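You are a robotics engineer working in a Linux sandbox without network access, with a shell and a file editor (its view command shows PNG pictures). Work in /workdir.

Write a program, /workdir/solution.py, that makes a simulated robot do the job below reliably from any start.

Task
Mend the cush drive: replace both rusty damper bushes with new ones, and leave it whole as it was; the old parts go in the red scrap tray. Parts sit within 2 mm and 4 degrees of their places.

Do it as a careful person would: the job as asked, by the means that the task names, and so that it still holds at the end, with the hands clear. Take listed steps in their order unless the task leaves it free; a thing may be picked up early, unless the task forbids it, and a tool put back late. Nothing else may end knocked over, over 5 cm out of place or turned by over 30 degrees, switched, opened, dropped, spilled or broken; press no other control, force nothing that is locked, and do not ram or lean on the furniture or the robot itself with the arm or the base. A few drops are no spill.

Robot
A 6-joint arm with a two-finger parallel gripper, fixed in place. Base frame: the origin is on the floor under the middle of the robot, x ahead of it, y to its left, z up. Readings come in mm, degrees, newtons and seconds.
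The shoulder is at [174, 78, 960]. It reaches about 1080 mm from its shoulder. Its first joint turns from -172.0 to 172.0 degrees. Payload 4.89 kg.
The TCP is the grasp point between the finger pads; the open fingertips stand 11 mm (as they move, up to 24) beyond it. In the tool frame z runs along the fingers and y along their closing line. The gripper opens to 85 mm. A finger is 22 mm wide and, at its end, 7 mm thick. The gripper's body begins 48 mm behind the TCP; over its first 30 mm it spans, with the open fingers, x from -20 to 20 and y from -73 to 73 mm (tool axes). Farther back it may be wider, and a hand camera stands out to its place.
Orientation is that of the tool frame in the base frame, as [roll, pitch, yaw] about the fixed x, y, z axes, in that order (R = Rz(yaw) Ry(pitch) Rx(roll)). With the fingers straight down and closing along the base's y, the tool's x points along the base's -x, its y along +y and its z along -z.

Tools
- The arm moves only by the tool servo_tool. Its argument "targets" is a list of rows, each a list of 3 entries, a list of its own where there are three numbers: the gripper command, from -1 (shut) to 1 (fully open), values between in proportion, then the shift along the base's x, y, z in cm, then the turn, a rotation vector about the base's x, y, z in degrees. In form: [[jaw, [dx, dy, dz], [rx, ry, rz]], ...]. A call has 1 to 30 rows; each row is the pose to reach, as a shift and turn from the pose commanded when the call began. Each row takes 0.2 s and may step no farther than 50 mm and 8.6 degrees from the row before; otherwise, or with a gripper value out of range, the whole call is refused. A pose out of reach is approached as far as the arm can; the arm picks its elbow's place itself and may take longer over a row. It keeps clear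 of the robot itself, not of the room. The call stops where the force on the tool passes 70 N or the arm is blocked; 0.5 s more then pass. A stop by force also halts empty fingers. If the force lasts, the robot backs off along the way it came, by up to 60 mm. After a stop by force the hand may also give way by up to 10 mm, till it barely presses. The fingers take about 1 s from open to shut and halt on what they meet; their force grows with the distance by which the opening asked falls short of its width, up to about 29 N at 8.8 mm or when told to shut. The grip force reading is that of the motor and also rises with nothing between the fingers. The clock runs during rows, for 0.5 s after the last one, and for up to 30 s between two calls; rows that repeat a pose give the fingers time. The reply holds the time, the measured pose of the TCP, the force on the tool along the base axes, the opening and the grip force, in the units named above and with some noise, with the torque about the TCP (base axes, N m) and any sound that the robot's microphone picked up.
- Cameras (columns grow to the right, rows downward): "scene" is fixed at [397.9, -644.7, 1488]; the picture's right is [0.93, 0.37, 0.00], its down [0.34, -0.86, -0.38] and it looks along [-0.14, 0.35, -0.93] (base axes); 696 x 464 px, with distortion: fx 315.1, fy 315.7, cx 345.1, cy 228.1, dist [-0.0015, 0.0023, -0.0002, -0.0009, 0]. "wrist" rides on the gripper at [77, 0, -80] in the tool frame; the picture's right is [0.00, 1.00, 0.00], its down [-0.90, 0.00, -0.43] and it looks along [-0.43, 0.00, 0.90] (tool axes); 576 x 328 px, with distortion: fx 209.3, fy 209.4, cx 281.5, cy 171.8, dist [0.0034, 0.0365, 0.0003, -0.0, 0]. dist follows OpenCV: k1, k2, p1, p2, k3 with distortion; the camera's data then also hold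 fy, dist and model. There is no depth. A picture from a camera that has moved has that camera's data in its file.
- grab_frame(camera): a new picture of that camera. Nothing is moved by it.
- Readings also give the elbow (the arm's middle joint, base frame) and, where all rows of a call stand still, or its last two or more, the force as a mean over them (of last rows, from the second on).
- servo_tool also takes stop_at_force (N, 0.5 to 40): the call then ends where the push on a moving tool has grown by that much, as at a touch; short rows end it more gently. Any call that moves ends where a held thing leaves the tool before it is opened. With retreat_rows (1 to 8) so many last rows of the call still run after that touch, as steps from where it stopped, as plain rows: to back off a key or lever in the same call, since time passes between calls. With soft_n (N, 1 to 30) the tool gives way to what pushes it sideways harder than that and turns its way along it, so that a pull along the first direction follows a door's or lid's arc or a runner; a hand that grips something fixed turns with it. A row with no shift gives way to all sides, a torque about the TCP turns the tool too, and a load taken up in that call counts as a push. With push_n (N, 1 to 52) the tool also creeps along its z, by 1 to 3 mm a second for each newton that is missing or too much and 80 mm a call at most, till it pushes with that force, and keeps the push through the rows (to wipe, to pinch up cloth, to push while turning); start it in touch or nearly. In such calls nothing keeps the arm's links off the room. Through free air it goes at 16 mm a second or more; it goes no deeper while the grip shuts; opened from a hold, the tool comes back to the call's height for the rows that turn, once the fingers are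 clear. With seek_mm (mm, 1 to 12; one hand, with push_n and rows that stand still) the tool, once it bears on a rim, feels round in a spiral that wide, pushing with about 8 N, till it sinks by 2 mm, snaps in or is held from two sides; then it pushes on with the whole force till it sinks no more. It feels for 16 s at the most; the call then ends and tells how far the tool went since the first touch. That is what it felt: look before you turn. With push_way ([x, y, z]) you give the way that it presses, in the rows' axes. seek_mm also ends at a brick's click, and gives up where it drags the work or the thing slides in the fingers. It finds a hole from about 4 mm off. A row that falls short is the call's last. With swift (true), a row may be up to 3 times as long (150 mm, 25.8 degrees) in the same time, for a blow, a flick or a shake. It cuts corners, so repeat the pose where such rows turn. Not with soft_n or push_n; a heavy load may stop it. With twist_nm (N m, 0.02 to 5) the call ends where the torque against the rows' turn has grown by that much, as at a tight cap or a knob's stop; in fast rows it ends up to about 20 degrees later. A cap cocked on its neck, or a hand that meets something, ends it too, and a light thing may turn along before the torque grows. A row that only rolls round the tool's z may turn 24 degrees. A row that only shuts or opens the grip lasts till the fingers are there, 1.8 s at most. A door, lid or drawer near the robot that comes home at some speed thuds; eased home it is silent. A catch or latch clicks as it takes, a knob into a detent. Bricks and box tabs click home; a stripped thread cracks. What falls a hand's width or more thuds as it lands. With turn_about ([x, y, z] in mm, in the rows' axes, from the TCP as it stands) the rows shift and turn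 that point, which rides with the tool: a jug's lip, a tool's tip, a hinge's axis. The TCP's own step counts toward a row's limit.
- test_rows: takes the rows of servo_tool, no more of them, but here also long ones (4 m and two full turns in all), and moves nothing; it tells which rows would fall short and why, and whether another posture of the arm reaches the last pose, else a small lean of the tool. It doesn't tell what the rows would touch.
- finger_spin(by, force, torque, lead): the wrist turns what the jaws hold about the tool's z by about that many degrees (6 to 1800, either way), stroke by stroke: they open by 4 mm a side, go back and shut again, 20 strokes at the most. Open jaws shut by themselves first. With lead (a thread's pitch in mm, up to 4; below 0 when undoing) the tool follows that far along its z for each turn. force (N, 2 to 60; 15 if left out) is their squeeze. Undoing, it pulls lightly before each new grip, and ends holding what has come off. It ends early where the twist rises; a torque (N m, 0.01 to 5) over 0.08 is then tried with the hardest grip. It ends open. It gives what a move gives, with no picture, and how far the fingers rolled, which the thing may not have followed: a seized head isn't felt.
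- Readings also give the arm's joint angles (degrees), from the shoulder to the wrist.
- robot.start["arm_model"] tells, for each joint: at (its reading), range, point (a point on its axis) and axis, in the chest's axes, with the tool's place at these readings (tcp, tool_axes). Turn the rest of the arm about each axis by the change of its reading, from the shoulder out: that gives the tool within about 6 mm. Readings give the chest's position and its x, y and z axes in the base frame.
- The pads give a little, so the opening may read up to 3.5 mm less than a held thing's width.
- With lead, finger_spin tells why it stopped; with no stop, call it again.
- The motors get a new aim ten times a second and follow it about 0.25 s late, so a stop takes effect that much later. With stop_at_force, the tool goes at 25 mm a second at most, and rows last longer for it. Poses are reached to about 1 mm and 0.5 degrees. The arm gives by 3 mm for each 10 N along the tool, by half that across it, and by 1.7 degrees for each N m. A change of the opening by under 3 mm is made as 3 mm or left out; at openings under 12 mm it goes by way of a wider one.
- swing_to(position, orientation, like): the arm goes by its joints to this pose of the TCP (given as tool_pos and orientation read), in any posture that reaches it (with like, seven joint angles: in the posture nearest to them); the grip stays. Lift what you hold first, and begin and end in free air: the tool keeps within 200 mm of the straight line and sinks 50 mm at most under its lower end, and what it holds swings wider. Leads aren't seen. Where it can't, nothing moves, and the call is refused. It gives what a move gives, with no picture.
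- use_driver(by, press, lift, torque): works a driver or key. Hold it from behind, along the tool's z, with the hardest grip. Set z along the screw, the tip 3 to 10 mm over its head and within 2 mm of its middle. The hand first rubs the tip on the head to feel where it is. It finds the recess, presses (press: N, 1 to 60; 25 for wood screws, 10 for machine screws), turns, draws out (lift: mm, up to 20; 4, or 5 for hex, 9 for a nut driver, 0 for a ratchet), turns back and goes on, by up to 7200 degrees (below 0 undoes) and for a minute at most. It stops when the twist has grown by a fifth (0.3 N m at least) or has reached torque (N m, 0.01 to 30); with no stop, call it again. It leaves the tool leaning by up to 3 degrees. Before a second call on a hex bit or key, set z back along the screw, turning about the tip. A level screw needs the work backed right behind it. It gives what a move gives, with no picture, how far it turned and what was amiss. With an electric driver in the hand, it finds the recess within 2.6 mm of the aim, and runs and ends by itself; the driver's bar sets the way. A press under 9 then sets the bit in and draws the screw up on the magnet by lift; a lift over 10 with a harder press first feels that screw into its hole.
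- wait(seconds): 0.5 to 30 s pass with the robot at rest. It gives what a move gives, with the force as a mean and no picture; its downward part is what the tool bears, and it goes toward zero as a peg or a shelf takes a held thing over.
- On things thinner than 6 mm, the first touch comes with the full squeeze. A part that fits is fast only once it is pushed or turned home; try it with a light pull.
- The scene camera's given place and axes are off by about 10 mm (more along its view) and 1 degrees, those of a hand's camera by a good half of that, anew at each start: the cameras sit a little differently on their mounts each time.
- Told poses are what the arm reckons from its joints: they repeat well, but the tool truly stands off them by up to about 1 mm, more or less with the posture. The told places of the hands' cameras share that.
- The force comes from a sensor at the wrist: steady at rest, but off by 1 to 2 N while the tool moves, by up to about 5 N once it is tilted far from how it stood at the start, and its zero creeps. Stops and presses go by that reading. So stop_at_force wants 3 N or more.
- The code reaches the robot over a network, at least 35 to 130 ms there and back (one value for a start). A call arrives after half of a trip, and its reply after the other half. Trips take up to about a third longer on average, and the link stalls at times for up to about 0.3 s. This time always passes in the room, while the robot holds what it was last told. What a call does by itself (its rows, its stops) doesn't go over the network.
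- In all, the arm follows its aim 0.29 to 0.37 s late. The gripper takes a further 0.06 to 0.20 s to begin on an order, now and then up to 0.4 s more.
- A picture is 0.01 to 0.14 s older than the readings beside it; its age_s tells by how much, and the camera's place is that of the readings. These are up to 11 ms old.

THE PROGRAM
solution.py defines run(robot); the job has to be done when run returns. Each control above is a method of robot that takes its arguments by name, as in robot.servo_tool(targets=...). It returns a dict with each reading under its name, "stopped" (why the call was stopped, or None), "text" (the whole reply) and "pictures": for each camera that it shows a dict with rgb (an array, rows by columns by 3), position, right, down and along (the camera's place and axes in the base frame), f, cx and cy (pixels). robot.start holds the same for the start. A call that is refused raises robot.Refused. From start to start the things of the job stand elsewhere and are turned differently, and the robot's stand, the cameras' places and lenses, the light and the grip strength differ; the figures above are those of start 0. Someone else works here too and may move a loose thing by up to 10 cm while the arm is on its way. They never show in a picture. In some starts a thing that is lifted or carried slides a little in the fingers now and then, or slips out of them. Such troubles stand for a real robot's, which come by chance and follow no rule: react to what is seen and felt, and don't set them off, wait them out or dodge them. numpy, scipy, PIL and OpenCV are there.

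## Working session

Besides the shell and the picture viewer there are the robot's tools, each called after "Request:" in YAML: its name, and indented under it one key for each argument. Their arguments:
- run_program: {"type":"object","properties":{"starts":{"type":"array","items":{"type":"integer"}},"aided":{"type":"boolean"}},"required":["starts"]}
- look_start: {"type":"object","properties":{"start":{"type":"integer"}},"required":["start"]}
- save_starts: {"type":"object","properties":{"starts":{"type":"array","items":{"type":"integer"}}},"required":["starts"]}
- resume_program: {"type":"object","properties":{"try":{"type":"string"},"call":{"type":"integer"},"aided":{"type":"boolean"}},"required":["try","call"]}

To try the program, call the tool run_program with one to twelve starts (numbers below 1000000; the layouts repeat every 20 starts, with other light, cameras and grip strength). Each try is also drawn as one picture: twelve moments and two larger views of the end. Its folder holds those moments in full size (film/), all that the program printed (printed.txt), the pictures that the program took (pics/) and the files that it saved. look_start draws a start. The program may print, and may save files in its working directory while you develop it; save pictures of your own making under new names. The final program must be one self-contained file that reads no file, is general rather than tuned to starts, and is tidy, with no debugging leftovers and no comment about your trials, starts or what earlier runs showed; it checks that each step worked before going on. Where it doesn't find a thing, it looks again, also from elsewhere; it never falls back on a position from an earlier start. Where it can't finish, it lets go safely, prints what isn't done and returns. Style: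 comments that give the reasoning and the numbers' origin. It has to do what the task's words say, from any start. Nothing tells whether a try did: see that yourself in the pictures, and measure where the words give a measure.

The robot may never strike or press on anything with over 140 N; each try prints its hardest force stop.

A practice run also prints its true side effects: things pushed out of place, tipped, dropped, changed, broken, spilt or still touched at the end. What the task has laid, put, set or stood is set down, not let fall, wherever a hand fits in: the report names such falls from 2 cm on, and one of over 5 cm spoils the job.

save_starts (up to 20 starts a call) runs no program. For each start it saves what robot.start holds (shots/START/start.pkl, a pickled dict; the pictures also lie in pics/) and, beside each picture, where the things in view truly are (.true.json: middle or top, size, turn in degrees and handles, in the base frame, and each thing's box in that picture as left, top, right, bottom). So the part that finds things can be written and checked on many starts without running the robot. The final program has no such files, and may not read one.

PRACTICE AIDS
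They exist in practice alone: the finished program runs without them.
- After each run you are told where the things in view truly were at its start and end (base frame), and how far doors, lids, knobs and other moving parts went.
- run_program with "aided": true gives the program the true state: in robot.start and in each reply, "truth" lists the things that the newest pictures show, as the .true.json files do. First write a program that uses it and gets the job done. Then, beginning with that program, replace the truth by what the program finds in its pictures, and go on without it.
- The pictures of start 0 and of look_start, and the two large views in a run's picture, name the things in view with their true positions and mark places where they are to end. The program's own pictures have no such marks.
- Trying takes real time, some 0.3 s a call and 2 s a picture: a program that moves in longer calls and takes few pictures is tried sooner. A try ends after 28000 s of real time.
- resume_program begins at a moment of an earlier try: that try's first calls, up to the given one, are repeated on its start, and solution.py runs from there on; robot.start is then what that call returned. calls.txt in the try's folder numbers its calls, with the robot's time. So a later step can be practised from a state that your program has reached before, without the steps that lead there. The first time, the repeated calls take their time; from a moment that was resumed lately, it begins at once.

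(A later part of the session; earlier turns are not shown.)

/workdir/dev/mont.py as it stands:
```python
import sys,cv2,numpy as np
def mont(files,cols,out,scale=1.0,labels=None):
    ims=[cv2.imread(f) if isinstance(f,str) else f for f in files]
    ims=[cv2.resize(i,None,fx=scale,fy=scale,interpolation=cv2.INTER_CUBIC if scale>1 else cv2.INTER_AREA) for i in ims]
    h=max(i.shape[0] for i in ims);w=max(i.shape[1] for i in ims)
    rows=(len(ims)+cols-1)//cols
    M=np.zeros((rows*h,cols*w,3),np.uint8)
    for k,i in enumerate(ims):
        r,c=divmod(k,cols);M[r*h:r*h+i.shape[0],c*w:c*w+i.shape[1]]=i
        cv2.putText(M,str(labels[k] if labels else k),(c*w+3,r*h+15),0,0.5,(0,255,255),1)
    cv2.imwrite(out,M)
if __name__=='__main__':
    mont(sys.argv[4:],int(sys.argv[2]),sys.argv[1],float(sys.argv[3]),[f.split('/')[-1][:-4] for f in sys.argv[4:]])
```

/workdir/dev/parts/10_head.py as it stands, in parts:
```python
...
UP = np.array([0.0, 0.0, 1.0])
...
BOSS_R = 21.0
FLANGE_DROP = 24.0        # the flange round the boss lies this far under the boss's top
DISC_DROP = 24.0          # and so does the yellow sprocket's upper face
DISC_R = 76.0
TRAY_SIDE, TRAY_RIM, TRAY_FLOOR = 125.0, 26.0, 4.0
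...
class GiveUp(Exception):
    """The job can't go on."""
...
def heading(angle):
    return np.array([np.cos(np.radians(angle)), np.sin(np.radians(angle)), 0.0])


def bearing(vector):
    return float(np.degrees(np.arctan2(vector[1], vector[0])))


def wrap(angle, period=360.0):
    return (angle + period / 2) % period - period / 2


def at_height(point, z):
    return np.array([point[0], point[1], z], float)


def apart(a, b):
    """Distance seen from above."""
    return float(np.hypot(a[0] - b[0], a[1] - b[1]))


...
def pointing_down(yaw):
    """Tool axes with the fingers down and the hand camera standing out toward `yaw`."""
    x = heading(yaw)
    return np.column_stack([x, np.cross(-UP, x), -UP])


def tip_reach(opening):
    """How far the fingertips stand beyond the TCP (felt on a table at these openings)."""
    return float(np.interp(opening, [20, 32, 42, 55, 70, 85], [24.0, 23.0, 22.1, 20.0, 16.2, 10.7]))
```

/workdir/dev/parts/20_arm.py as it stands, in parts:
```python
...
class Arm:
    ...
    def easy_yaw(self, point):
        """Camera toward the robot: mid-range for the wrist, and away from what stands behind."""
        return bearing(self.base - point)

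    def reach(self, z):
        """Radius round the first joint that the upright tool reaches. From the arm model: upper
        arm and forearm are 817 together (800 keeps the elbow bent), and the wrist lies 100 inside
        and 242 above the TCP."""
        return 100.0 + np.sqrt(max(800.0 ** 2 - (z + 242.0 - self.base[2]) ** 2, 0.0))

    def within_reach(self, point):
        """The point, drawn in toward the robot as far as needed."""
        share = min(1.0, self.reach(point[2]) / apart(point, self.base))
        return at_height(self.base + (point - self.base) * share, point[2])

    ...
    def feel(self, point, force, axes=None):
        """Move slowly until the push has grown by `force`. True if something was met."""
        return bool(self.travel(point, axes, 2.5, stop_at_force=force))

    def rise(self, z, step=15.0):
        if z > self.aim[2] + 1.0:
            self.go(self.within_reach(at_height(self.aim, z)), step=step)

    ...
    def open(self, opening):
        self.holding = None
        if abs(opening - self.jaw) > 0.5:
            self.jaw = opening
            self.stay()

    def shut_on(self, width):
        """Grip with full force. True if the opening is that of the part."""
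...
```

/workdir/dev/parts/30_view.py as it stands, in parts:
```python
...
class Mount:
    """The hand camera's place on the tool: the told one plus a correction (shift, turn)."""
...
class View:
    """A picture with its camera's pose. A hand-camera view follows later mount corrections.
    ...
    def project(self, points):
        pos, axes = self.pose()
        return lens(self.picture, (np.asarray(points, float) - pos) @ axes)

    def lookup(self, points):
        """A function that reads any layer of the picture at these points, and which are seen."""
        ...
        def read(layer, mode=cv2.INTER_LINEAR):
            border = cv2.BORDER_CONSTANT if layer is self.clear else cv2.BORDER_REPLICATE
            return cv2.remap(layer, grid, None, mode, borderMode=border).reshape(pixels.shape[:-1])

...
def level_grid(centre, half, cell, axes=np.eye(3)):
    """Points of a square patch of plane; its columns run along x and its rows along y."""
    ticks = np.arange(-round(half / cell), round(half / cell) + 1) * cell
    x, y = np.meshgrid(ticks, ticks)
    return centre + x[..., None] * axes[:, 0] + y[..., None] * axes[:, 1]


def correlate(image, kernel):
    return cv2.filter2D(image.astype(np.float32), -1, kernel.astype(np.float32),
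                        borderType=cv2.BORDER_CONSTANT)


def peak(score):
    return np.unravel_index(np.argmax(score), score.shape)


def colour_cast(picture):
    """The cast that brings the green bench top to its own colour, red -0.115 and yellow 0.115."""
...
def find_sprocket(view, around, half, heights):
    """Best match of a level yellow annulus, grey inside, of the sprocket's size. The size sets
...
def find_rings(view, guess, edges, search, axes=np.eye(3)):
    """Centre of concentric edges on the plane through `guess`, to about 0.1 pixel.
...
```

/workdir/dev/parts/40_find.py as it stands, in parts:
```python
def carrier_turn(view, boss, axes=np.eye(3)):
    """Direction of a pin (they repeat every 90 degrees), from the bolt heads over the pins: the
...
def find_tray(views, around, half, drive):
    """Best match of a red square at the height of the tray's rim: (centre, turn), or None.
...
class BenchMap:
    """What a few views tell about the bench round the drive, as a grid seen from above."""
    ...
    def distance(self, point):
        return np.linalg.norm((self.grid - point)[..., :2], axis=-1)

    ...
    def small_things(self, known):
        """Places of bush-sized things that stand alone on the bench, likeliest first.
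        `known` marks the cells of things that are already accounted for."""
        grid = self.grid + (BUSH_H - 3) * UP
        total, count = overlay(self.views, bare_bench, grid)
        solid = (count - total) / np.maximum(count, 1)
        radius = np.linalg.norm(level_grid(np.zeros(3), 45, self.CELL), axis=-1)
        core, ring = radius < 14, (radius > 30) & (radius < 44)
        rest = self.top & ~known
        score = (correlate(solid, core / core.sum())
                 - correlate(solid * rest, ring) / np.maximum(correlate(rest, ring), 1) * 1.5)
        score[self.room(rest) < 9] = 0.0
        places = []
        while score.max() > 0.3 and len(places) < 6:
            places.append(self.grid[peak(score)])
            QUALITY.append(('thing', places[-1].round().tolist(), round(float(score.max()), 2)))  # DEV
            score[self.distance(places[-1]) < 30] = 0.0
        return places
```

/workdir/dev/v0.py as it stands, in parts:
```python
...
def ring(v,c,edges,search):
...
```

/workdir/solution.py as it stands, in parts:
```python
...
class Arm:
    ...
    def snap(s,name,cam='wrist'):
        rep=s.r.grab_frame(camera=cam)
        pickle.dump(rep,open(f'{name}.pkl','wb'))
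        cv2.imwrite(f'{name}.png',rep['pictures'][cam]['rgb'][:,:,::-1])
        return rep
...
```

View /workdir/dev/a.png

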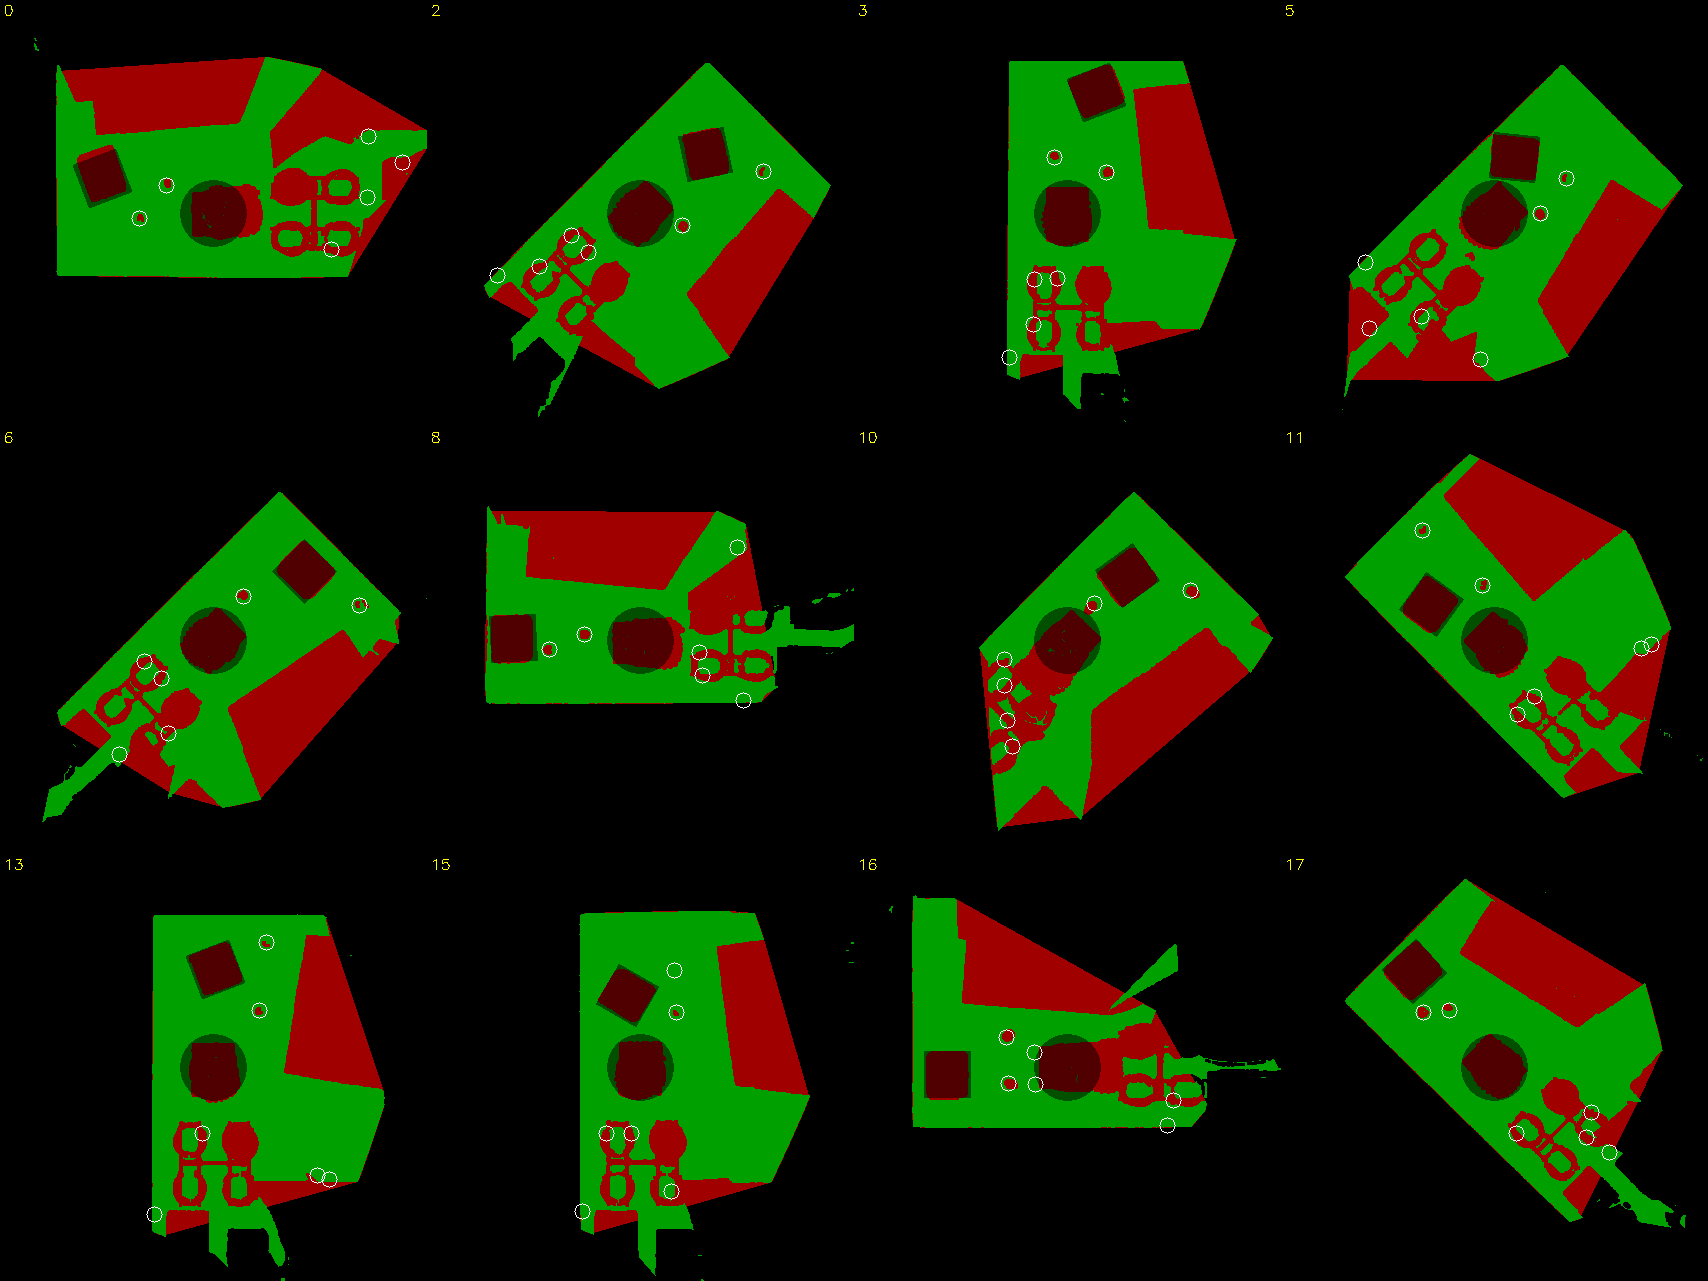

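```bash
cd /workdir/dev; python3 - <<'E'
s=open('parts/40_find.py').read()
s=s.replace('''        score[self.room(rest) < 9] = 0.0
        places = []
        while score.max() > 0.3 and len(places) < 6:
''','''        score[(self.room(rest) < 9) | (correlate(self.free & rest, ring / ring.sum()) < 0.3)] = 0.0
        score -= np.maximum(self.distance(self.drive) - 350, 0) / 1000
        places = []
        while score.max() > 0.4 and len(places) < 6:
''')
open('parts/40_find.py','w').write(s)
E
cat > parts/50_job.py <<'E'
# ---------------------------------------------------------------------------------- the job

def tray_reach(tray, points):
    """How far out from the tray's middle points lie, measured square to its sides."""
    centre, angle = tray
    offset = points - centre
    return np.maximum(abs(offset @ heading(angle)), abs(offset @ heading(angle + 90)))


class Job:
    def __init__(self, robot):
        self.robot, self.arm = robot, Arm(robot)
        wrist = robot.start["pictures"]["wrist"]
        self.mount = Mount(wrist, self.arm.pos, self.arm.axes)
        self.cast = colour_cast(wrist)
        self.drive = None         # the axle's foot, at the height of the bench top
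        self.pins = None          # direction of the first pocket
        self.map = None
        self.tray = None
        self.spares = []          # where new bushes seem to stand
        self.carrier = None       # top of the boss while the carrier is off the hub

    # ---- looking

    def look(self):
        arm = self.arm
        picture = self.robot.grab_frame(camera="wrist")["pictures"]["wrist"]
        return View(picture, self.cast, self.mount, (arm.pos, arm.axes), arm.opening, arm.holding)

    def above(self, point, height):
        """The spot `height` over the bench top at this place."""
        return at_height(point, self.drive[2] + height)

    def look_down_on(self, point, z):
        """A wide view from the TCP height `z`. The camera looks 25 degrees forward and the fingers
        hide the picture's lower part, so the tool stands a little short of the point."""
        arm = self.arm
        yaw = arm.easy_yaw(point)
        arm.go(arm.within_reach(at_height(point + 20 * heading(yaw), z)), pointing_down(yaw), 45.0)
        return self.look()

    # ---- finding the drive, and with it the camera's true place on the hand

    def find_drive(self):
        """The sprocket's centre to about 10 mm."""
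        arm = self.arm
        heights = arm.base[2] + np.arange(-260.0, 20.0, 20.0)
        scene = self.robot.start["pictures"]["scene"]
        contrast, seen = find_sprocket(View(scene, colour_cast(scene)), arm.base, 1000, heights)
        # If the fixed camera doesn't show it, the hand looks round the robot.
        start = bearing(arm.pos - arm.base)
        sweep = sorted(range(-120, 121, 40), key=lambda angle: abs(angle - start))
        guesses = [seen] if contrast > 0.25 else []
        guesses += [arm.base + 620 * heading(angle) for angle in sweep]
        # The leaflets on the benches reach to about 50 over the shoulder; the tips stay above.
        z = arm.base[2] + 100.0
        arm.rise(z)
        for guess in guesses:
            picture = self.look_down_on(guess, z).picture
            self.cast = colour_cast(picture)
            view = View(picture, self.cast, self.mount, (arm.pos, arm.axes))
            contrast, seen = find_sprocket(view, guess, 350, heights)
            if contrast > 0.25:
                view = self.look_down_on(seen, seen[2] + 200)
                contrast, seen = find_sprocket(view, seen, 150, seen[2] + np.arange(-45, 46, 5))
                if contrast > 0.25:
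                    return seen
                arm.rise(z)
        raise GiveUp("the cush drive wasn't found")

    def adjust(self, views, boss, height_error):
        """Fit the camera's mount and the boss's place to its sightings from all `views`."""
        for search in (22.0, 3.0):
            sightings = [(view, find_rings(view, boss, BOSS_EDGES, search)) for view in views]
            sightings = [(view, view.project(ring[0])) for view, ring in sightings if ring]
            if len(sightings) < 6:
                raise GiveUp("the carrier's boss can't be made out")
            level = boss[2]

            def misses(x):
                # Weights: 0.2 pixel a sighting; the mount is told to about 5 mm and 0.6 degrees.
                self.mount.correction = x[:6]
                off = [(view.project(x[6:]) - pixel) / 0.2 for view, pixel in sightings]
                return np.concatenate(off + [x[:3] / 5, x[3:6] / 0.6, [(x[8] - level) / height_error]])

            fit = least_squares(misses, np.concatenate([self.mount.correction, boss]),
                                loss="soft_l1", f_scale=2.0)
            self.mount.correction, boss = fit.x[:6], fit.x[6:]
            print('adjust', len(sightings), fit.x.round(2), np.std(fit.fun[:-7]).round(2))  # DEV
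        return boss

    def measure_drive(self):
        """Sight the boss from all round, which also shows how the camera sits on the hand. With
        the tool upright the pictures can't tell the camera's height from the boss's, so the
        fingertips then feel for the flange."""
        arm = self.arm
        arm.open(85)
        boss = self.find_drive() + DISC_DROP * UP
        easy = arm.easy_yaw(boss)
        views = []
        for spin, back, side, up in ((0, 0, 0, 120), (-80, 0, -50, 95), (-80, 0, 0, 55),
                                     (0, -60, 0, 60), (80, 0, 0, 55), (80, 0, 50, 95),
                                     (40, 10, 0, 110), (0, 0, 0, 50)):
            axes = pointing_down(easy + spin)
            arm.go(arm.within_reach(boss + axes @ [back, side, -up]), axes)
            views.append(self.look())
            if len(views) == 1:
                contrast, seen = find_sprocket(views[0], boss, 120,
                                               boss[2] - DISC_DROP + np.arange(-21, 22, 3))
                boss = seen + DISC_DROP * UP
        boss = self.adjust(views, boss, 30.0)
        turns = [carrier_turn(view, boss) for view in views]
        self.pins = float(np.degrees(np.angle(np.exp(4j * np.radians(turns)).sum())) / 4)
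        print('turns', np.round(turns, 2), self.pins)  # DEV
        arm.open(54)
        arm.go(boss + 32 * UP, pointing_down(self.carrier_yaw(boss, self.pins)))
        if not arm.feel(boss - 22 * UP, 4.0):
            raise GiveUp("the carrier isn't where it was seen")
        felt = arm.pos[2] - tip_reach(arm.opening) + FLANGE_DROP
        if abs(felt - boss[2]) > 17.0:
            raise GiveUp("the fingers don't pass the carrier's boss")
        arm.rise(felt + 50)
        self.mount.correction[2] -= felt - boss[2]
        boss = self.adjust(views, at_height(boss, felt), 0.1)
        self.drive = boss - BOSS_SEATED * UP

    def carrier_yaw(self, boss, pins):
        """The easiest yaw at which the fingers come down between the bolt heads."""
        easy = self.arm.easy_yaw(boss)
        return easy + wrap(pins + 45 - easy, 90.0)

    # ---- the bench

    def survey(self, extra=()):
        """Map the bench from above: first at the drive, then along it toward the tray."""
        arm = self.arm
        z = self.drive[2] + 300.0
        arm.rise(z, 30.0)
        arm.open(85)
        views = [self.look_down_on(self.drive, z)]
        across = heading(arm.easy_yaw(self.drive) + 90)
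        tray = find_tray(views, self.drive, 620, self.drive)
        if tray:
            along = heading(bearing(tray[0] - self.drive))
            stops = [self.drive + 190 * along, self.drive + 380 * along]
        else:
            stops = [self.drive + shift * across for shift in (-380, -190, 190, 380)]
        views += [self.look_down_on(stop, z) for stop in stops + list(extra)]
        self.map = BenchMap(views, self.drive)
        self.tray = find_tray(views, self.drive, 620, self.drive)
        if self.tray is None:
            raise GiveUp("the scrap tray wasn't found")
        self.spares = [place for place in self.map.small_things(self.known())
                       if apart(place, arm.base) < arm.reach(place[2] + 60) + 15]

    def known(self):
        """The map's cells under the drive's base plate, the tray and the parked carrier."""
        grid = self.map.grid
        cells = tray_reach(self.tray, grid) < TRAY_SIDE / 2 + 6
        cells |= tray_reach((self.drive, self.pins + 45), grid) < HUB_R + 4
        if self.carrier is not None:
            cells |= self.map.distance(self.carrier) < DISC_R + 3
        return cells

    def parking_place(self, avoid=()):
        """The nearest roomy spot for the carrier. Its pins need bench under them; its sprocket
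        may hang over the bench's edge, but must leave the fingers room round the new bushes."""
        bench, arm = self.map, self.arm
        taken = (bench.top & ~bench.free) | self.known()
        room = np.minimum(bench.room(~taken) - DISC_R, bench.room(bench.top) - POCKET_CIRCLE - 22)
        for place in list(self.spares[:2]) + list(avoid):
            room = np.minimum(room, bench.distance(place) - DISC_R - BUSH_R - 12)
        out = bench.distance(arm.base)
        room[out > arm.reach(self.drive[2] + 200) - 5] = -1.0
        # Beyond the drive stand the leaflets, so going farther out costs extra.
        score = (np.minimum(room, 25.0) - bench.distance(self.drive) / 25.0
                 - np.maximum(out - apart(self.drive, arm.base) - 60, 0) / 8.0)
        score[room < 3.0] = -1e3
        if score.max() <= -1e3:
            return None
        print('park', bench.grid[peak(score)].round(), room[peak(score)].round())  # DEV
        return bench.grid[peak(score)]

    # ---- the carrier

    def grip_carrier(self, boss, pins):
        arm = self.arm
        axes = pointing_down(self.carrier_yaw(boss, pins))
        arm.go(boss + 40 * UP, axes)
        arm.open(58)
        # Shut on the boss, the fingertips stay 2 clear of the flange.
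        met = arm.feel(boss + (tip_reach(2 * BOSS_R) + 2.0 - FLANGE_DROP) * UP, 5.0)
        return not met and arm.shut_on(2 * BOSS_R)

    def remove_carrier(self):
        arm = self.arm
        place = self.parking_place()
        boss = self.above(self.drive, BOSS_SEATED)
        arm.go(boss + 100 * UP)
        if not self.grip_carrier(boss, self.pins):
            raise GiveUp("no grip")
        self.look()
        lifted = self.drive[2] + AXLE_TOP + CARRIER_H + 8
        arm.go(at_height(arm.aim, lifted), step=8.0)
        self.look()
        arm.go(at_height(place, lifted), step=20.0)
        self.look()
        arm.go(self.above(place, CARRIER_H + 45), step=15.0)
        arm.feel(self.above(place, CARRIER_H - 8), 6.0)
        print('set', arm.pos - place)
        arm.open(62)
        arm.rise(self.drive[2] + 170)
        self.carrier = self.above(place, CARRIER_H)

    def do(self):
        self.measure_drive()
        self.survey()
        self.remove_carrier()
        arm = self.arm
        arm.open(85)
        self.look()
        easy = arm.easy_yaw(self.drive)
        for spin, back, up in ((-70, -30, 165), (70, -30, 165), (0, -50, 165), (0, 0, 165)):
            axes = pointing_down(easy + spin)
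            arm.go(arm.within_reach(self.drive + axes @ [back, 0, -up]), axes)
            self.look()
        for place in self.spares[:2]:
            arm.go(arm.within_reach(self.above(place, 160)), pointing_down(arm.easy_yaw(place)))
            self.look()
            arm.go(self.above(place, 85))
            self.look()
            arm.rise(self.drive[2] + 160)


def run(robot):
    job = Job(robot)
    try:
        job.do()
    except (GiveUp, Slipped) as why:
        print("Not done:", repr(why))
E
cat > parts/90_dev.py <<'E'


# DEV logging wrapper
import pickle, sys, traceback
QUALITY = []
LOG = []
_look = Job.look
def _logged(self, *a, **k):
    v = _look(self, *a, **k)
    tag = sys._getframe(1).f_code.co_name
    LOG.append(dict(tag=tag, pic=v.picture, p=self.arm.pos.copy(), R=self.arm.axes.copy(), opening=self.arm.opening,
                    held=self.arm.holding, corr=self.mount.correction.copy(), truth=TRUTH[0]))
    if QUALITY: print('   q', QUALITY); QUALITY.clear()
    print(f'[view {len(LOG)-1} {tag} call {CALLS[0]}]')
    return v
Job.look = _logged
TRUTH = [None]; CALLS = [0]; JOB = []
_init = Job.__init__
def _init2(self, robot): _init(self, robot); JOB.append(self)
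Job.__init__ = _init2
class _Spy:
    def __init__(s, robot): s.r = robot; s.start = robot.start; s.Refused = robot.Refused
    def grab_frame(s, **k):
        rep = s.r.grab_frame(**k); CALLS[0] += 1; TRUTH[0] = rep.get('truth'); return rep
    def servo_tool(s, **k):
        rep = s.r.servo_tool(**k); CALLS[0] += 1
        o = {a: b for a, b in k.items() if a != 'targets'}
        f = sys._getframe(1); names = []
        while f and len(names) < 9: names.append(f.f_code.co_name); f = f.f_back
        who = [n for n in names if n not in ('send', 'travel', 'go', 'stay', 'feel', 'rise')][0]
        print(f" {CALLS[0]} {who} n={len(k['targets'])} {o or ''} p={rep['tool_pos']} o={rep['orientation']} F={rep['contact_force']} w={rep['opening']} {(rep['stopped'] or '')[:60]} {rep.get('sound','')}{[l for l in rep['text'].splitlines() if 'sound' in l or 'heard' in l] or ''}")
        return rep
    def __getattr__(s, n):
        def call(**k): CALLS[0] += 1; return getattr(s.r, n)(**k)
        return call
_run = run
def run(robot):
    try:
        _run(_Spy(robot))
    finally:
        if QUALITY: print('   q', QUALITY)
        j = JOB[0]
        state = {k: v for k, v in j.__dict__.items() if k not in ('robot', 'arm', 'map', 'mount') and not callable(v)}
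        state = {k: v for k, v in state.items() if isinstance(v, (np.ndarray, float, int, tuple, type(None))) or k in ('spares', 'pockets')}
        pickle.dump(dict(log=LOG, start=robot.start, state=state, told=(j.mount.told_pos, j.mount.told_axes), corr=j.mount.correction), open('log.pkl', 'wb'))
        print('\n' * 2 + ' ' * 1500 + 'END')
E
cat > build.sh <<'E'
#!/bin/bash
cd /workdir/dev
if [ "$1" = final ]; then cat parts/[1-7]*.py | grep -v '# DEV' > ../solution.py; else cat parts/*.py > ../solution.py; fi
python3 -m py_compile ../solution.py && wc -l ../solution.py
E
chmod +x build.sh; ./build.sh
```

```text
774 ../solution.py
```

Request:
run_program:
  starts: [0,4,7,10,13,16]
  aided: true

```text
start 0: the program crashed; ended at 57 s after 40 calls; force stops 0; side effects: cush carrier is still touched; picture: runs/008_start0/film.png
truly, at the start (base frame, mm): damper bush middle [167.0, -772.0, 755.0], turned 7.0 degrees; damper bush middle [90.0, -671.0, 755.0], turned -130.0 degrees; sprocket carrier middle [310.0, -685.0, 829.0], turned -180.0 degrees; cush scrap top [-20.0, -795.0, 744.0], turned -19.0 degrees
truly, at the end (base frame, mm): damper bush middle [90.0, -671.0, 755.0], turned -130.0 degrees; sprocket carrier middle [310.0, -685.0, 897.0], turned -180.0 degrees; cush scrap top [-20.0, -795.0, 744.0], turned -19.0 degrees; steel plate middle [518.0, -618.0, 750.0], turned -159.0 degrees; pressure plate middle [518.0, -762.0, 760.0], turned -170.0 degrees; plate rest middle [588.0, -690.0, 744.0], turned -180.0 degrees; cush drive leaflet middle [157.0, -1021.0, 873.0], turned 175.0 degrees; red scrap tray middle [-20.0, -795.0, 753.0], turned -19.0 degrees; steel plate middle [658.0, -618.0, 750.0], turned -173.0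 degrees; steel plate middle [658.0, -762.0, 750.0], turned -145.0 degrees
.0, -772.0, 746.0], 0.62)]
[view 13 remove_carrier call 38]
 39 remove_carrier n=9  p=[310.2, -685.1, 929.5] o=[179.9, -0.1, 90.0] F=[-0.5, -0.2, -5.7] w=41.9  
[view 14 remove_carrier call 40]


                                                                                                                                                                                                                                                                                                                                                                                                                                                                                                                                                                                                                                                                                                                                                                                                                                                                                                                                                                                                                                                                                                                                                                                                                                                                                                                                                                                                                                                                                                                                                            END
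Traceback (most recent call last):
  File "solution.py", line 767, in run
    _run(_Spy(robot))
    ~~~~^^^^^^^^^^^^^
  File "solution.py", line 726, in run
    job.do()
    ~~~~~~^^
  File "solution.py", line 706, in do
    self.remove_carrier()
    ~~~~~~~~~~~~~~~~~~~^^
  File "solution.py", line 694, in remove_carrier
    arm.go(at_height(place, lifted), step=20.0)
           ~~~~~~~~~^^^^^^^^^^^^^^^
  File "solution.py", line 54, in at_height
    return np.array([point[0], point[1], z], float)
                     ~~~~~^^^
TypeError: 'NoneType' object is not subscriptable

start 4: the program ran to its end; ended at 53 s after 39 calls; force stops 0; side effects: none; picture: runs/008_start4/film.png
truly, at the start (base frame, mm): damper bush middle [822.0, 99.0, 755.0], turned -138.0 degrees; damper bush middle [795.0, -2.0, 755.0], turned 49.0 degrees; sprocket carrier middle [685.0, 210.0, 829.0], turned -90.0 degrees; cush scrap top [651.0, -49.0, 744.0], turned 147.0 degrees; red scrap tray middle [651.0, -49.0, 753.0], turned 147.0 degrees
truly, at the end (base frame, mm): damper bush middle [822.0, 99.0, 755.0], turned -138.0 degrees; damper bush middle [795.0, -2.0, 755.0], turned 49.0 degrees; sprocket carrier middle [685.0, 210.0, 829.0], turned -90.0 degrees; cush scrap top [651.0, -49.0, 744.0], turned 147.0 degrees; steel plate middle [618.0, 418.0, 750.0], turned -69.0 degrees; pressure plate middle [762.0, 418.0, 760.0], turned -80.0 degrees; red scrap tray middle [651.0, -49.0, 753.0], turned 147.0 degrees; cush drive leaflet middle [973.0, 70.0, 873.0], turned -89.0 degrees; plate rest middle [690.0, 488.0, 744.0], turned -90.0 degrees; steel plate middle [618.0, 558.0, 750.0], turned -83.0 degrees; steel plate middle [762.0, 558.0, 750.0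], turned -55.0 degrees
rk [ 787. -159.  746.] 25.0
 33 remove_carrier n=13  p=[684.8, 209.6, 961.9] o=[180.0, 0.2, 163.8] F=[0.0, -0.2, -0.5] w=85.2  
 34 grip_carrier n=3  p=[685.7, 209.7, 902.3] o=[179.9, 0.1, 179.6] F=[-0.1, -0.2, -0.5] w=85.2  
 35 open n=1  p=[685.8, 209.7, 902.2] o=[179.9, 0.1, 179.6] F=[-0.1, -0.3, -0.5] w=58.4  
 36 grip_carrier n=16 {'stop_at_force': 5.0} p=[685.1, 209.9, 862.1] o=[179.9, 0.1, 179.6] F=[0.4, 0.3, 0.2] w=58.4  
 37 shut_on n=1  p=[685.1, 209.8, 862.1] o=[179.9, 0.1, 179.6] F=[0.3, 0.1, 0.6] w=42.0  
   q [('tray', 0.82), ('thing', [790.0, -0.0, 746.0], 0.98), ('thing', [811.0, 96.0, 746.0], 0.92), ('thing', [580.0, 405.0, 746.0], 0.63), ('thing', [655.0, 546.0, 746.0], 0.63), ('thing', [652.0, 405.0, 746.0], 0.63), ('thing', [580.0, 540.0, 746.0], 0.6)]
[view 13 remove_carrier call 38]
 39 remove_carrier n=9  p=[685.5, 209.7, 924.5] o=[-179.7, 0.1, 179.6] F=[0.6, -0.2, 0.0] w=6.8 stopped in row 9: the held thing left the tool; the commande 
Not done: Slipped()


                                                                                                                                                                                                                                                                                                                                                                                                                                                                                                                                                                                                                                                                                                                                                                                                                                                                                                                                                                                                                                                                                                                                                                                                                                                                                                                                                                                                                                    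                                                                                                                        END

start 7: the program ran to its end; ended at 33 s after 23 calls; force stops 0; side effects: cush carrier is still touched; picture: runs/008_start7/film.png
truly, at the start (base frame, mm): damper bush middle [818.0, 59.0, 755.0], turned 95.0 degrees; damper bush middle [648.0, 160.0, 755.0], turned 66.0 degrees; damper bush middle [705.0, 280.0, 807.0], turned -90.0 degrees; sprocket carrier middle [735.0, 310.0, 829.0], turned -90.0 degrees; cush scrap top [768.0, -58.0, 744.0], turned -92.0 degrees; red scrap tray middle [768.0, -58.0, 753.0], turned -92.0 degrees
truly, at the end (base frame, mm): damper bush middle [818.0, 59.0, 755.0], turned 95.0 degrees; damper bush middle [648.0, 160.0, 755.0], turned 66.0 degrees; sprocket carrier middle [735.0, 310.0, 829.0], turned -90.0 degrees; cush scrap top [768.0, -58.0, 744.0], turned -92.0 degrees; steel plate middle [668.0, 518.0, 750.0], turned -69.0 degrees; pressure plate middle [812.0, 518.0, 760.0], turned -80.0 degrees; plate rest middle [740.0, 588.0, 744.0], turned -90.0 degrees; cush drive leaflet middle [1029.0, 116.0, 873.0], turned -91.0 degrees; steel plate middle [668.0, 658.0, 750.0], turned -83.0 degrees; steel plate middle [812.0, 658.0, 750.0], turned -55.0 degrees; red scrap tray middle [768.0, -58.0, 753.0], turned -92.0 degrees
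4 44.62 44.87 44.9  44.46] 44.73705242830924
 21 open n=1  p=[739.6, 312.8, 894.0] o=[179.8, 0.0, -155.2] F=[-0.7, -1.1, -0.4] w=54.4  
 22 measure_drive n=4  p=[734.9, 309.5, 875.8] o=[179.8, -0.1, 179.5] F=[-0.4, -0.3, 0.3] w=54.4  
 23 measure_drive n=22 {'stop_at_force': 4.0} p=[735.1, 309.7, 857.9] o=[179.9, -0.1, 179.5] F=[0.0, -0.6, 0.0] w=54.4 stopped in row 10: the force on the tool changed by as much  
Not done: GiveUp("the fingers don't pass the carrier's boss")
   q [(0.83, 1.0, np.float64(0.99)), (0.85, 1.0, np.float64(0.993)), (0.86, 1.0, np.float64(0.993)), (0.82, 1.0, np.float64(0.993)), (0.83, 1.0, np.float64(0.991)), (0.82, 1.0, np.float64(0.993)), (0.81, 1.0, np.float64(0.991)), (0.84, 1.0, np.float64(0.99)), (0.84, 1.0, np.float64(0.993)), (0.85, 1.0, np.float64(0.997)), (0.87, 1.0, np.float64(0.998)), (0.83, 1.0, np.float64(0.997)), (0.84, 1.0, np.float64(0.996)), (0.83, 1.0, np.float64(0.996)), (0.82, 1.0, np.float64(0.994)), (0.85, 1.0, np.float64(0.995))]


                                                                                                                                                                                                                                                                                                                                                                                                                                                                                                                                                                                                                                                                                                                                                                                                                                                                                                                                                                                                                                                                                                                                                                                                                                                                                                                                                                                                                                                            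                                                                                                END

start 10: the program ran to its end; ended at 95 s after 66 calls; force stops 0; side effects: none; picture: runs/008_start10/film.png
truly, at the start (base frame, mm): damper bush middle [633.0, 623.0, 755.0], turned 49.0 degrees; damper bush middle [337.0, 666.0, 755.0], turned 132.0 degrees; sprocket carrier middle [265.0, 774.0, 829.0], turned -45.0 degrees; cush scrap top [444.0, 576.0, 744.0], turned -126.0 degrees
truly, at the end (base frame, mm): damper bush middle [633.0, 623.0, 755.0], turned 49.0 degrees; damper bush middle [337.0, 666.0, 755.0], turned 132.0 degrees; damper bush middle [265.0, 732.0, 807.0], turned -45.0 degrees; sprocket carrier middle [473.0, 757.0, 767.0], turned -45.0 degrees; rusty damper bush middle [307.0, 774.0, 807.0], turned -45.0 degrees; rusty damper bush middle [223.0, 774.0, 807.0], turned -45.0 degrees; cush scrap top [444.0, 576.0, 744.0], turned -126.0 degrees; red scrap tray middle [444.0, 576.0, 753.0], turned -126.0 degrees; cush drive leaflet middle [562.0, 924.0, 873.0], turned -36.0 degrees; steel plate middle [71.0, 874.0, 750.0], turned -24.0 degrees; pressure plate middle [172.0, 976.0, 760.0], turned -35.0 degrees; plate rest middle [72.0, 974.0, 744.0], turned -45.0 degrees
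=[0.2, 0.1, -1.3] w=85.2  
[view 17 do call 50]
 51 do n=21  p=[240.6, 792.1, 911.7] o=[179.8, -0.1, -34.8] F=[0.5, 0.0, -0.9] w=85.2  
[view 18 do call 52]
 53 do n=11  p=[277.9, 822.6, 911.3] o=[179.7, -0.2, -104.9] F=[-0.2, -0.2, -0.7] w=85.2  
[view 19 do call 54]
 55 do n=2  p=[265.1, 774.5, 911.3] o=[-179.9, -0.1, -104.8] F=[0.9, 1.0, -1.1] w=85.2  
[view 20 do call 56]
 57 do n=14  p=[630.5, 621.5, 906.8] o=[179.7, -0.1, -132.4] F=[0.3, 0.0, -0.3] w=85.2  
[view 21 do call 58]
 59 do n=3  p=[630.6, 621.5, 831.6] o=[179.8, -0.1, -132.4] F=[0.0, 0.0, -0.8] w=85.2  
[view 22 do call 60]
 61 do n=6  p=[630.7, 621.5, 906.7] o=[179.8, -0.1, -132.4] F=[0.3, 0.1, -0.8] w=85.2  
 62 do n=10  p=[340.5, 660.9, 906.8] o=[-179.8, 0.1, -113.0] F=[0.3, -0.3, -0.6] w=85.2  
[view 23 do call 63]
 64 do n=3  p=[340.3, 660.2, 831.6] o=[-179.9, 0.0, -113.0] F=[0.0, 0.2, 0.0] w=85.2  
[view 24 do call 65]
 66 do n=6  p=[340.4, 660.4, 906.9] o=[-179.9, 0.1, -113.0] F=[0.7, -0.2, -1.0] w=85.2  


                                                                                                                                                                                                                                                                                                                                                                                                                                                                                                                                                                                                                                                                                                                                                                                                                                                                                                                                                                                                                                                                                                                                                                                                                                                                                                                                                                                                                                                            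                                                                                                END

start 13: the program ran to its end; ended at 91 s after 66 calls; force stops 0; side effects: none; picture: runs/008_start13/film.png
truly, at the start (base frame, mm): damper bush middle [875.0, 37.0, 755.0], turned -146.0 degrees; damper bush middle [896.0, -166.0, 755.0], turned -34.0 degrees; damper bush middle [705.0, 180.0, 807.0], turned -90.0 degrees; sprocket carrier middle [735.0, 210.0, 829.0], turned -90.0 degrees; cush scrap top [742.0, -86.0, 744.0], turned -21.0 degrees
truly, at the end (base frame, mm): damper bush middle [875.0, 37.0, 755.0], turned -146.0 degrees; damper bush middle [765.0, 240.0, 807.0], turned -90.0 degrees; damper bush middle [896.0, -166.0, 755.0], turned -34.0 degrees; damper bush middle [705.0, 180.0, 807.0], turned -90.0 degrees; sprocket carrier middle [630.0, 48.0, 767.0], turned -90.0 degrees; rusty damper bush middle [765.0, 180.0, 807.0], turned -90.0 degrees; rusty damper bush middle [705.0, 240.0, 807.0], turned -90.0 degrees; cush scrap top [742.0, -86.0, 744.0], turned -21.0 degrees; red scrap tray middle [742.0, -86.0, 753.0], turned -21.0 degrees; cush drive leaflet middle [1070.0, 31.0, 873.0], turned -81.0 degrees
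7.0] F=[0.8, -0.3, 0.9] w=85.2  
[view 17 do call 50]
 51 do n=21  p=[735.9, 240.2, 910.6] o=[-179.9, 0.1, -92.9] F=[1.5, 0.0, -0.9] w=85.2  
[view 18 do call 52]
 53 do n=10  p=[782.7, 225.2, 911.1] o=[-179.9, -0.2, -162.9] F=[0.4, 0.1, -0.1] w=85.2  
[view 19 do call 54]
 55 do n=2  p=[734.6, 210.1, 910.5] o=[-180.0, 0.0, -162.8] F=[0.4, -0.4, 0.3] w=85.2  
[view 20 do call 56]
 57 do n=8  p=[872.5, 36.1, 905.8] o=[-180.0, -0.3, -177.5] F=[0.3, 0.3, 0.9] w=85.2  
[view 21 do call 58]
 59 do n=3  p=[872.3, 36.2, 830.7] o=[-179.9, -0.3, -177.5] F=[0.1, 0.4, 0.6] w=85.2  
[view 22 do call 60]
 61 do n=5  p=[872.3, 36.0, 905.8] o=[-179.9, -0.2, -177.5] F=[0.5, -0.1, -0.4] w=85.2  
 62 do n=7  p=[890.3, -162.0, 905.1] o=[-179.9, 0.2, 169.0] F=[0.3, 0.2, 0.4] w=85.2  
[view 23 do call 63]
 64 do n=3  p=[890.5, -162.0, 830.9] o=[-179.9, 0.2, 169.0] F=[-0.2, -0.3, 0.1] w=85.2  
[view 24 do call 65]
 66 do n=5  p=[890.2, -161.6, 905.3] o=[-179.9, 0.2, 169.0] F=[0.5, 0.3, -0.2] w=85.2  


                                                                                                                                                                                                                                                                                                                                                                                                                                                                                                                                                                                                                                                                                                                                                                                                                                                                                                                                                                                                                                                                                                                                                                                                                                                                                                                                                                                                                                                            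                                                                                                END

start 16: the program ran to its end; ended at 108 s after 71 calls; force stops 0; side effects: none; picture: runs/008_start16/film.png
truly, at the start (base frame, mm): damper bush middle [236.0, -777.0, 755.0], turned -12.0 degrees; damper bush middle [242.0, -637.0, 755.0], turned 70.0 degrees; damper bush middle [381.0, -655.0, 807.0], turned -180.0 degrees; sprocket carrier middle [410.0, -685.0, 829.0], turned -180.0 degrees; rusty damper bush middle [381.0, -715.0, 807.0], turned -180.0 degrees; cush scrap top [55.0, -665.0, 744.0], turned -180.0 degrees; red scrap tray middle [55.0, -665.0, 753.0], turned -180.0 degrees; fuse holder middle [-467.0, -668.0, 747.0], turned -180.0 degrees
truly, at the end (base frame, mm): damper bush middle [236.0, -777.0, 755.0], turned -12.0 degrees; damper bush middle [440.0, -715.0, 807.0], turned -180.0 degrees; damper bush middle [242.0, -637.0, 755.0], turned 70.0 degrees; damper bush middle [381.0, -655.0, 807.0], turned -180.0 degrees; sprocket carrier middle [29.0, -825.0, 767.0], turned -180.0 degrees; rusty damper bush middle [381.0, -715.0, 807.0], turned -180.0 degrees; rusty damper bush middle [440.0, -655.0, 807.0], turned -180.0 degrees; cush scrap top [55.0, -665.0, 744.0], turned -180.0 degrees; cush drive leaflet middle [314.0, -955.0, 873.0], turned -176.0 degrees; red scrap tray middle [55.0, -665.0, 753.0], turned -180.0 degrees; pressure plate middle [618.0, -762.0, 760.0], turned -170.0 degrees; steel plate middle [618.0, -618.0, 750.0], turned -159.0 degrees
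[-0.6, -0.1, -0.6] w=85.1  
[view 19 do call 55]
 56 do n=20  p=[440.1, -681.3, 911.0] o=[-179.9, 0.0, -172.9] F=[-0.8, 0.0, -0.1] w=85.1  
[view 20 do call 57]
 58 do n=11  p=[432.8, -729.4, 910.1] o=[-180.0, -0.1, 116.9] F=[-0.4, 0.7, -0.1] w=85.1  
[view 21 do call 59]
 60 do n=2  p=[409.4, -685.3, 911.0] o=[179.9, 0.0, 117.1] F=[-0.2, -0.5, -0.8] w=85.1  
[view 22 do call 61]
 62 do n=6  p=[241.4, -637.3, 905.6] o=[179.7, 0.3, 106.2] F=[0.0, 0.9, 0.1] w=85.1  
[view 23 do call 63]
 64 do n=3  p=[241.9, -637.4, 831.0] o=[179.8, 0.1, 106.2] F=[-0.9, 0.3, 0.0] w=85.1  
[view 24 do call 65]
 66 do n=5  p=[241.7, -637.0, 905.6] o=[179.9, 0.2, 106.2] F=[-0.4, 0.8, 0.0] w=85.1  
 67 do n=5  p=[235.3, -775.1, 905.4] o=[-179.7, -0.1, 102.9] F=[0.3, 0.7, -0.7] w=85.1  
[view 25 do call 68]
 69 do n=3  p=[236.4, -775.2, 830.7] o=[-179.7, -0.1, 102.9] F=[-0.4, 0.2, 0.2] w=85.1  
[view 26 do call 70]
 71 do n=6  p=[235.9, -774.8, 906.0] o=[-179.7, 0.0, 102.9] F=[-0.8, -0.2, 0.0] w=85.1  


                                                                                                                                                                                                                                                                                                                                                                                                                                                                                                                                                                                                                                                                                                                                                                                                                                                                                                                                                                                                                                                                                                                                                                                                                                                                                                                                                                                                                                                            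                                                                                                END
```

```bash
cd /workdir/dev
python3 - <<'E'
s=open('parts/90_dev.py').read()
s=s.replace("QUALITY = []\n","QUALITY = []\nimport builtins\n_f = open('dev.txt', 'w')\ndef print(*a):\n    builtins.print(*a, file=_f, flush=True)\n    if a and str(a[0]).startswith(('Not done', 'Done', 'The ', 'A ')): builtins.print(*a)\n",1)
s=s.replace("        print('\\n' * 2 + ' ' * 1500 + 'END')\n","")
open('parts/90_dev.py','w').write(s)
s=open('parts/10_head.py').read()
s=s.replace("""FLANGE_DROP = 24.0        # the flange round the boss lies this far under the boss's top
DISC_DROP = 24.0          # and so does the yellow sprocket's upper face
""","""DISC_DROP = 18.0          # the yellow sprocket's upper face lies this far under the boss's top
""")
open('parts/10_head.py','w').write(s)
E
cat > lib.py <<'E'
import pickle,json,time,sys,glob,os
QUALITY=[]
for f in sorted(glob.glob('/workdir/dev/parts/[1-7]*.py')): exec(compile(open(f).read(),f,'exec'))
from mont import mont
def load(run,dz=0):
    D=pickle.load(open(f'/workdir/runs/{run}/log.pkl','rb')); L=D['log']
    m=Mount.__new__(Mount); m.told_pos,m.told_axes=D['told']; m.correction=D['corr'].copy(); m.correction[2]+=dz
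    V=[View(e['pic'],D['state']['cast'],m,(e['p'],e['R']),e['opening'],e['held']) for e in L]
    return D,L,V,m
def bgr(v): return v.picture['rgb'][:,:,::-1].copy()
def ortho(v,c,half,cell,axes=np.eye(3)):
    read,seen=v.lookup(level_grid(np.asarray(c,float),half,cell,axes))
    return np.dstack([read(np.ascontiguousarray(v.picture['rgb'][:,:,k]),cv2.INTER_CUBIC) for k in (2,1,0)])
E
grep -h "adjust\|turns\|park\|^set" ../runs/008_*/printed.txt | cut -c1-150; grep -h -A1 "thing" ../runs/008_start0/printed.txt | cut -c1-400
cat > t3.py <<'E'
from lib import *
ims=[]
for s,dr in ((10,(265,774)),(13,(735,210)),(16,(410,-685))):
    D,L,V,m=load(f'008_start{s}',6.0)
    drive=at_height(D['state']['drive'],740); print(drive,D['state']['pins'])
    H=[v for v,e in zip(V,L) if e['tag']=='do']
    for v in H[1:5]: ims.append(ortho(v,drive+83*UP,68,0.35))
    ims.append(ortho(H[6],at_height(H[6].tool[0],771),34,0.175))
mont(ims,5,'a.png')
E
python3 t3.py
```

```text
adjust 8 [-5.6300e+00 -3.5900e+00  5.5000e-01 -6.0000e-02 -1.8000e-01  2.9000e-01
adjust 8 [-5.6100e+00 -3.5900e+00  5.7000e-01 -6.0000e-02 -1.9000e-01  2.9000e-01
turns [-44.89 -44.82  44.94 -44.97  44.9  -44.82 -44.91  44.48] 44.98816863140879
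adjust 8 [-5.5700e+00 -3.5500e+00  1.0430e+01 -5.0000e-02 -2.0000e-01  2.8000e-01
adjust 8 [-5.5700e+00 -3.5500e+00  1.0420e+01 -5.0000e-02 -2.0000e-01  2.8000e-01
adjust 8 [ 2.2900e+00 -0.0000e+00  5.3000e-01  2.7000e-01  9.0000e-02 -2.2000e-01
adjust 8 [ 2.2900e+00  1.0000e-02  4.9000e-01  2.7000e-01  9.0000e-02 -2.2000e-01
turns [-0.06  0.06 -0.31  0.03 -0.24 -0.05 -0.03 -0.49] -0.13489240725666732
adjust 8 [ 2.3000e+00  1.0000e-02 -2.4300e+00  2.7000e-01  8.0000e-02 -2.2000e-01
adjust 8 [ 2.3000e+00  1.0000e-02 -2.4300e+00  2.7000e-01  8.0000e-02 -2.2000e-01
park [472. 757. 747.] 19.0
set [ 0.39938263  0.28933986 53.98312701]
adjust 8 [-1.6000e+00 -2.8300e+00  5.0000e-02 -1.4000e-01 -3.0000e-02 -7.0000e-02
adjust 8 [-1.6000e+00 -2.8400e+00  1.1000e-01 -1.4000e-01 -3.0000e-02 -7.0000e-02
turns [-44.81 -44.92  44.83 -44.88 -44.99 -44.9  -44.9   44.51] 44.99225619584883
adjust 8 [-1.5900e+00 -2.8400e+00 -2.7100e+00 -1.4000e-01 -3.0000e-02 -7.0000e-02
adjust 8 [-1.5900e+00 -2.8400e+00 -2.7100e+00 -1.4000e-01 -3.0000e-02 -7.0000e-02
park [630.  48. 746.] 11.0
set [ 0.16015699  0.11110667 54.082968  ]
adjust 8 [-2.0300e+00  3.4500e+00 -3.4000e-01 -1.5000e-01  5.0000e-02 -8.0000e-02
adjust 8 [-2.0300e+00  3.4300e+00 -4.2000e-01 -1.5000e-01  6.0000e-02 -8.0000e-02
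turns [-44.94 -44.98 -44.96 -44.93  44.89 -44.83 -44.78  44.66] -44.98378272465425
adjust 8 [-1.9800e+00  3.4200e+00 -5.6100e+00 -1.5000e-01  4.0000e-02 -9.0000e-02
adjust 8 [-1.9800e+00  3.4200e+00 -5.6100e+00 -1.6000e-01  4.0000e-02 -9.0000e-02
park [  29. -826.  746.] 12.0
set [ 0.35075912  0.67890267 54.00061853]
adjust 8 [ 1.2320e+01  5.2000e+00 -3.4000e-01  1.4000e-01 -2.1000e-01 -5.1000e-01
adjust 8 [ 1.2340e+01  5.2100e+00 -4.1000e-01  1.4000e-01 -2.2000e-01 -5.1000e-01
turns [-44.97 -44.88  44.48  44.99  43.72 -44.64 -44.93  44.41] 44.77167319482825
adjust 8 [ 1.2380e+01  5.1600e+00 -1.4210e+01  1.3000e-01 -2.2000e-01 -5.3000e-01
adjust 8 [ 1.2380e+01  5.1600e+00 -1.4210e+01  1.3000e-01 -2.2000e-01 -5.3000e-01
park [ 787. -159.  746.] 25.0
adjust 8 [ 4.2000e+00 -8.0000e-01 -6.2000e-01  1.0000e-02 -1.1000e-01 -1.0000e-02
adjust 8 [ 4.2100e+00 -8.0000e-01 -6.3000e-01  1.0000e-02 -1.1000e-01 -1.0000e-02
turns [44.86 44.79 44.46 44.94 44.62 44.87 44.9  44.46] 44.73705242830924
   q [('tray', 0.76), ('thing', [91.0, -670.0, 746.0], 1.0), ('thing', [166.0, -769.0, 746.0], 0.99), ('thing', [505.0, -583.0, 746.0], 0.66), ('thing', [502.0, -652.0, 746.0], 0.64), ('thing', [679.0, -751.0, 746.0], 0.63), ('thing', [358.0, -772.0, 746.0], 0.62)]
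[view 13 remove_carrier call 38]
[265.00061737 774.51066014 740.        ] -0.13489240725666732
[734.53984301 210.28889333 740.        ] 44.99225619584883
[ 409.94924088 -684.97890267  740.        ] -44.98378272465425
```

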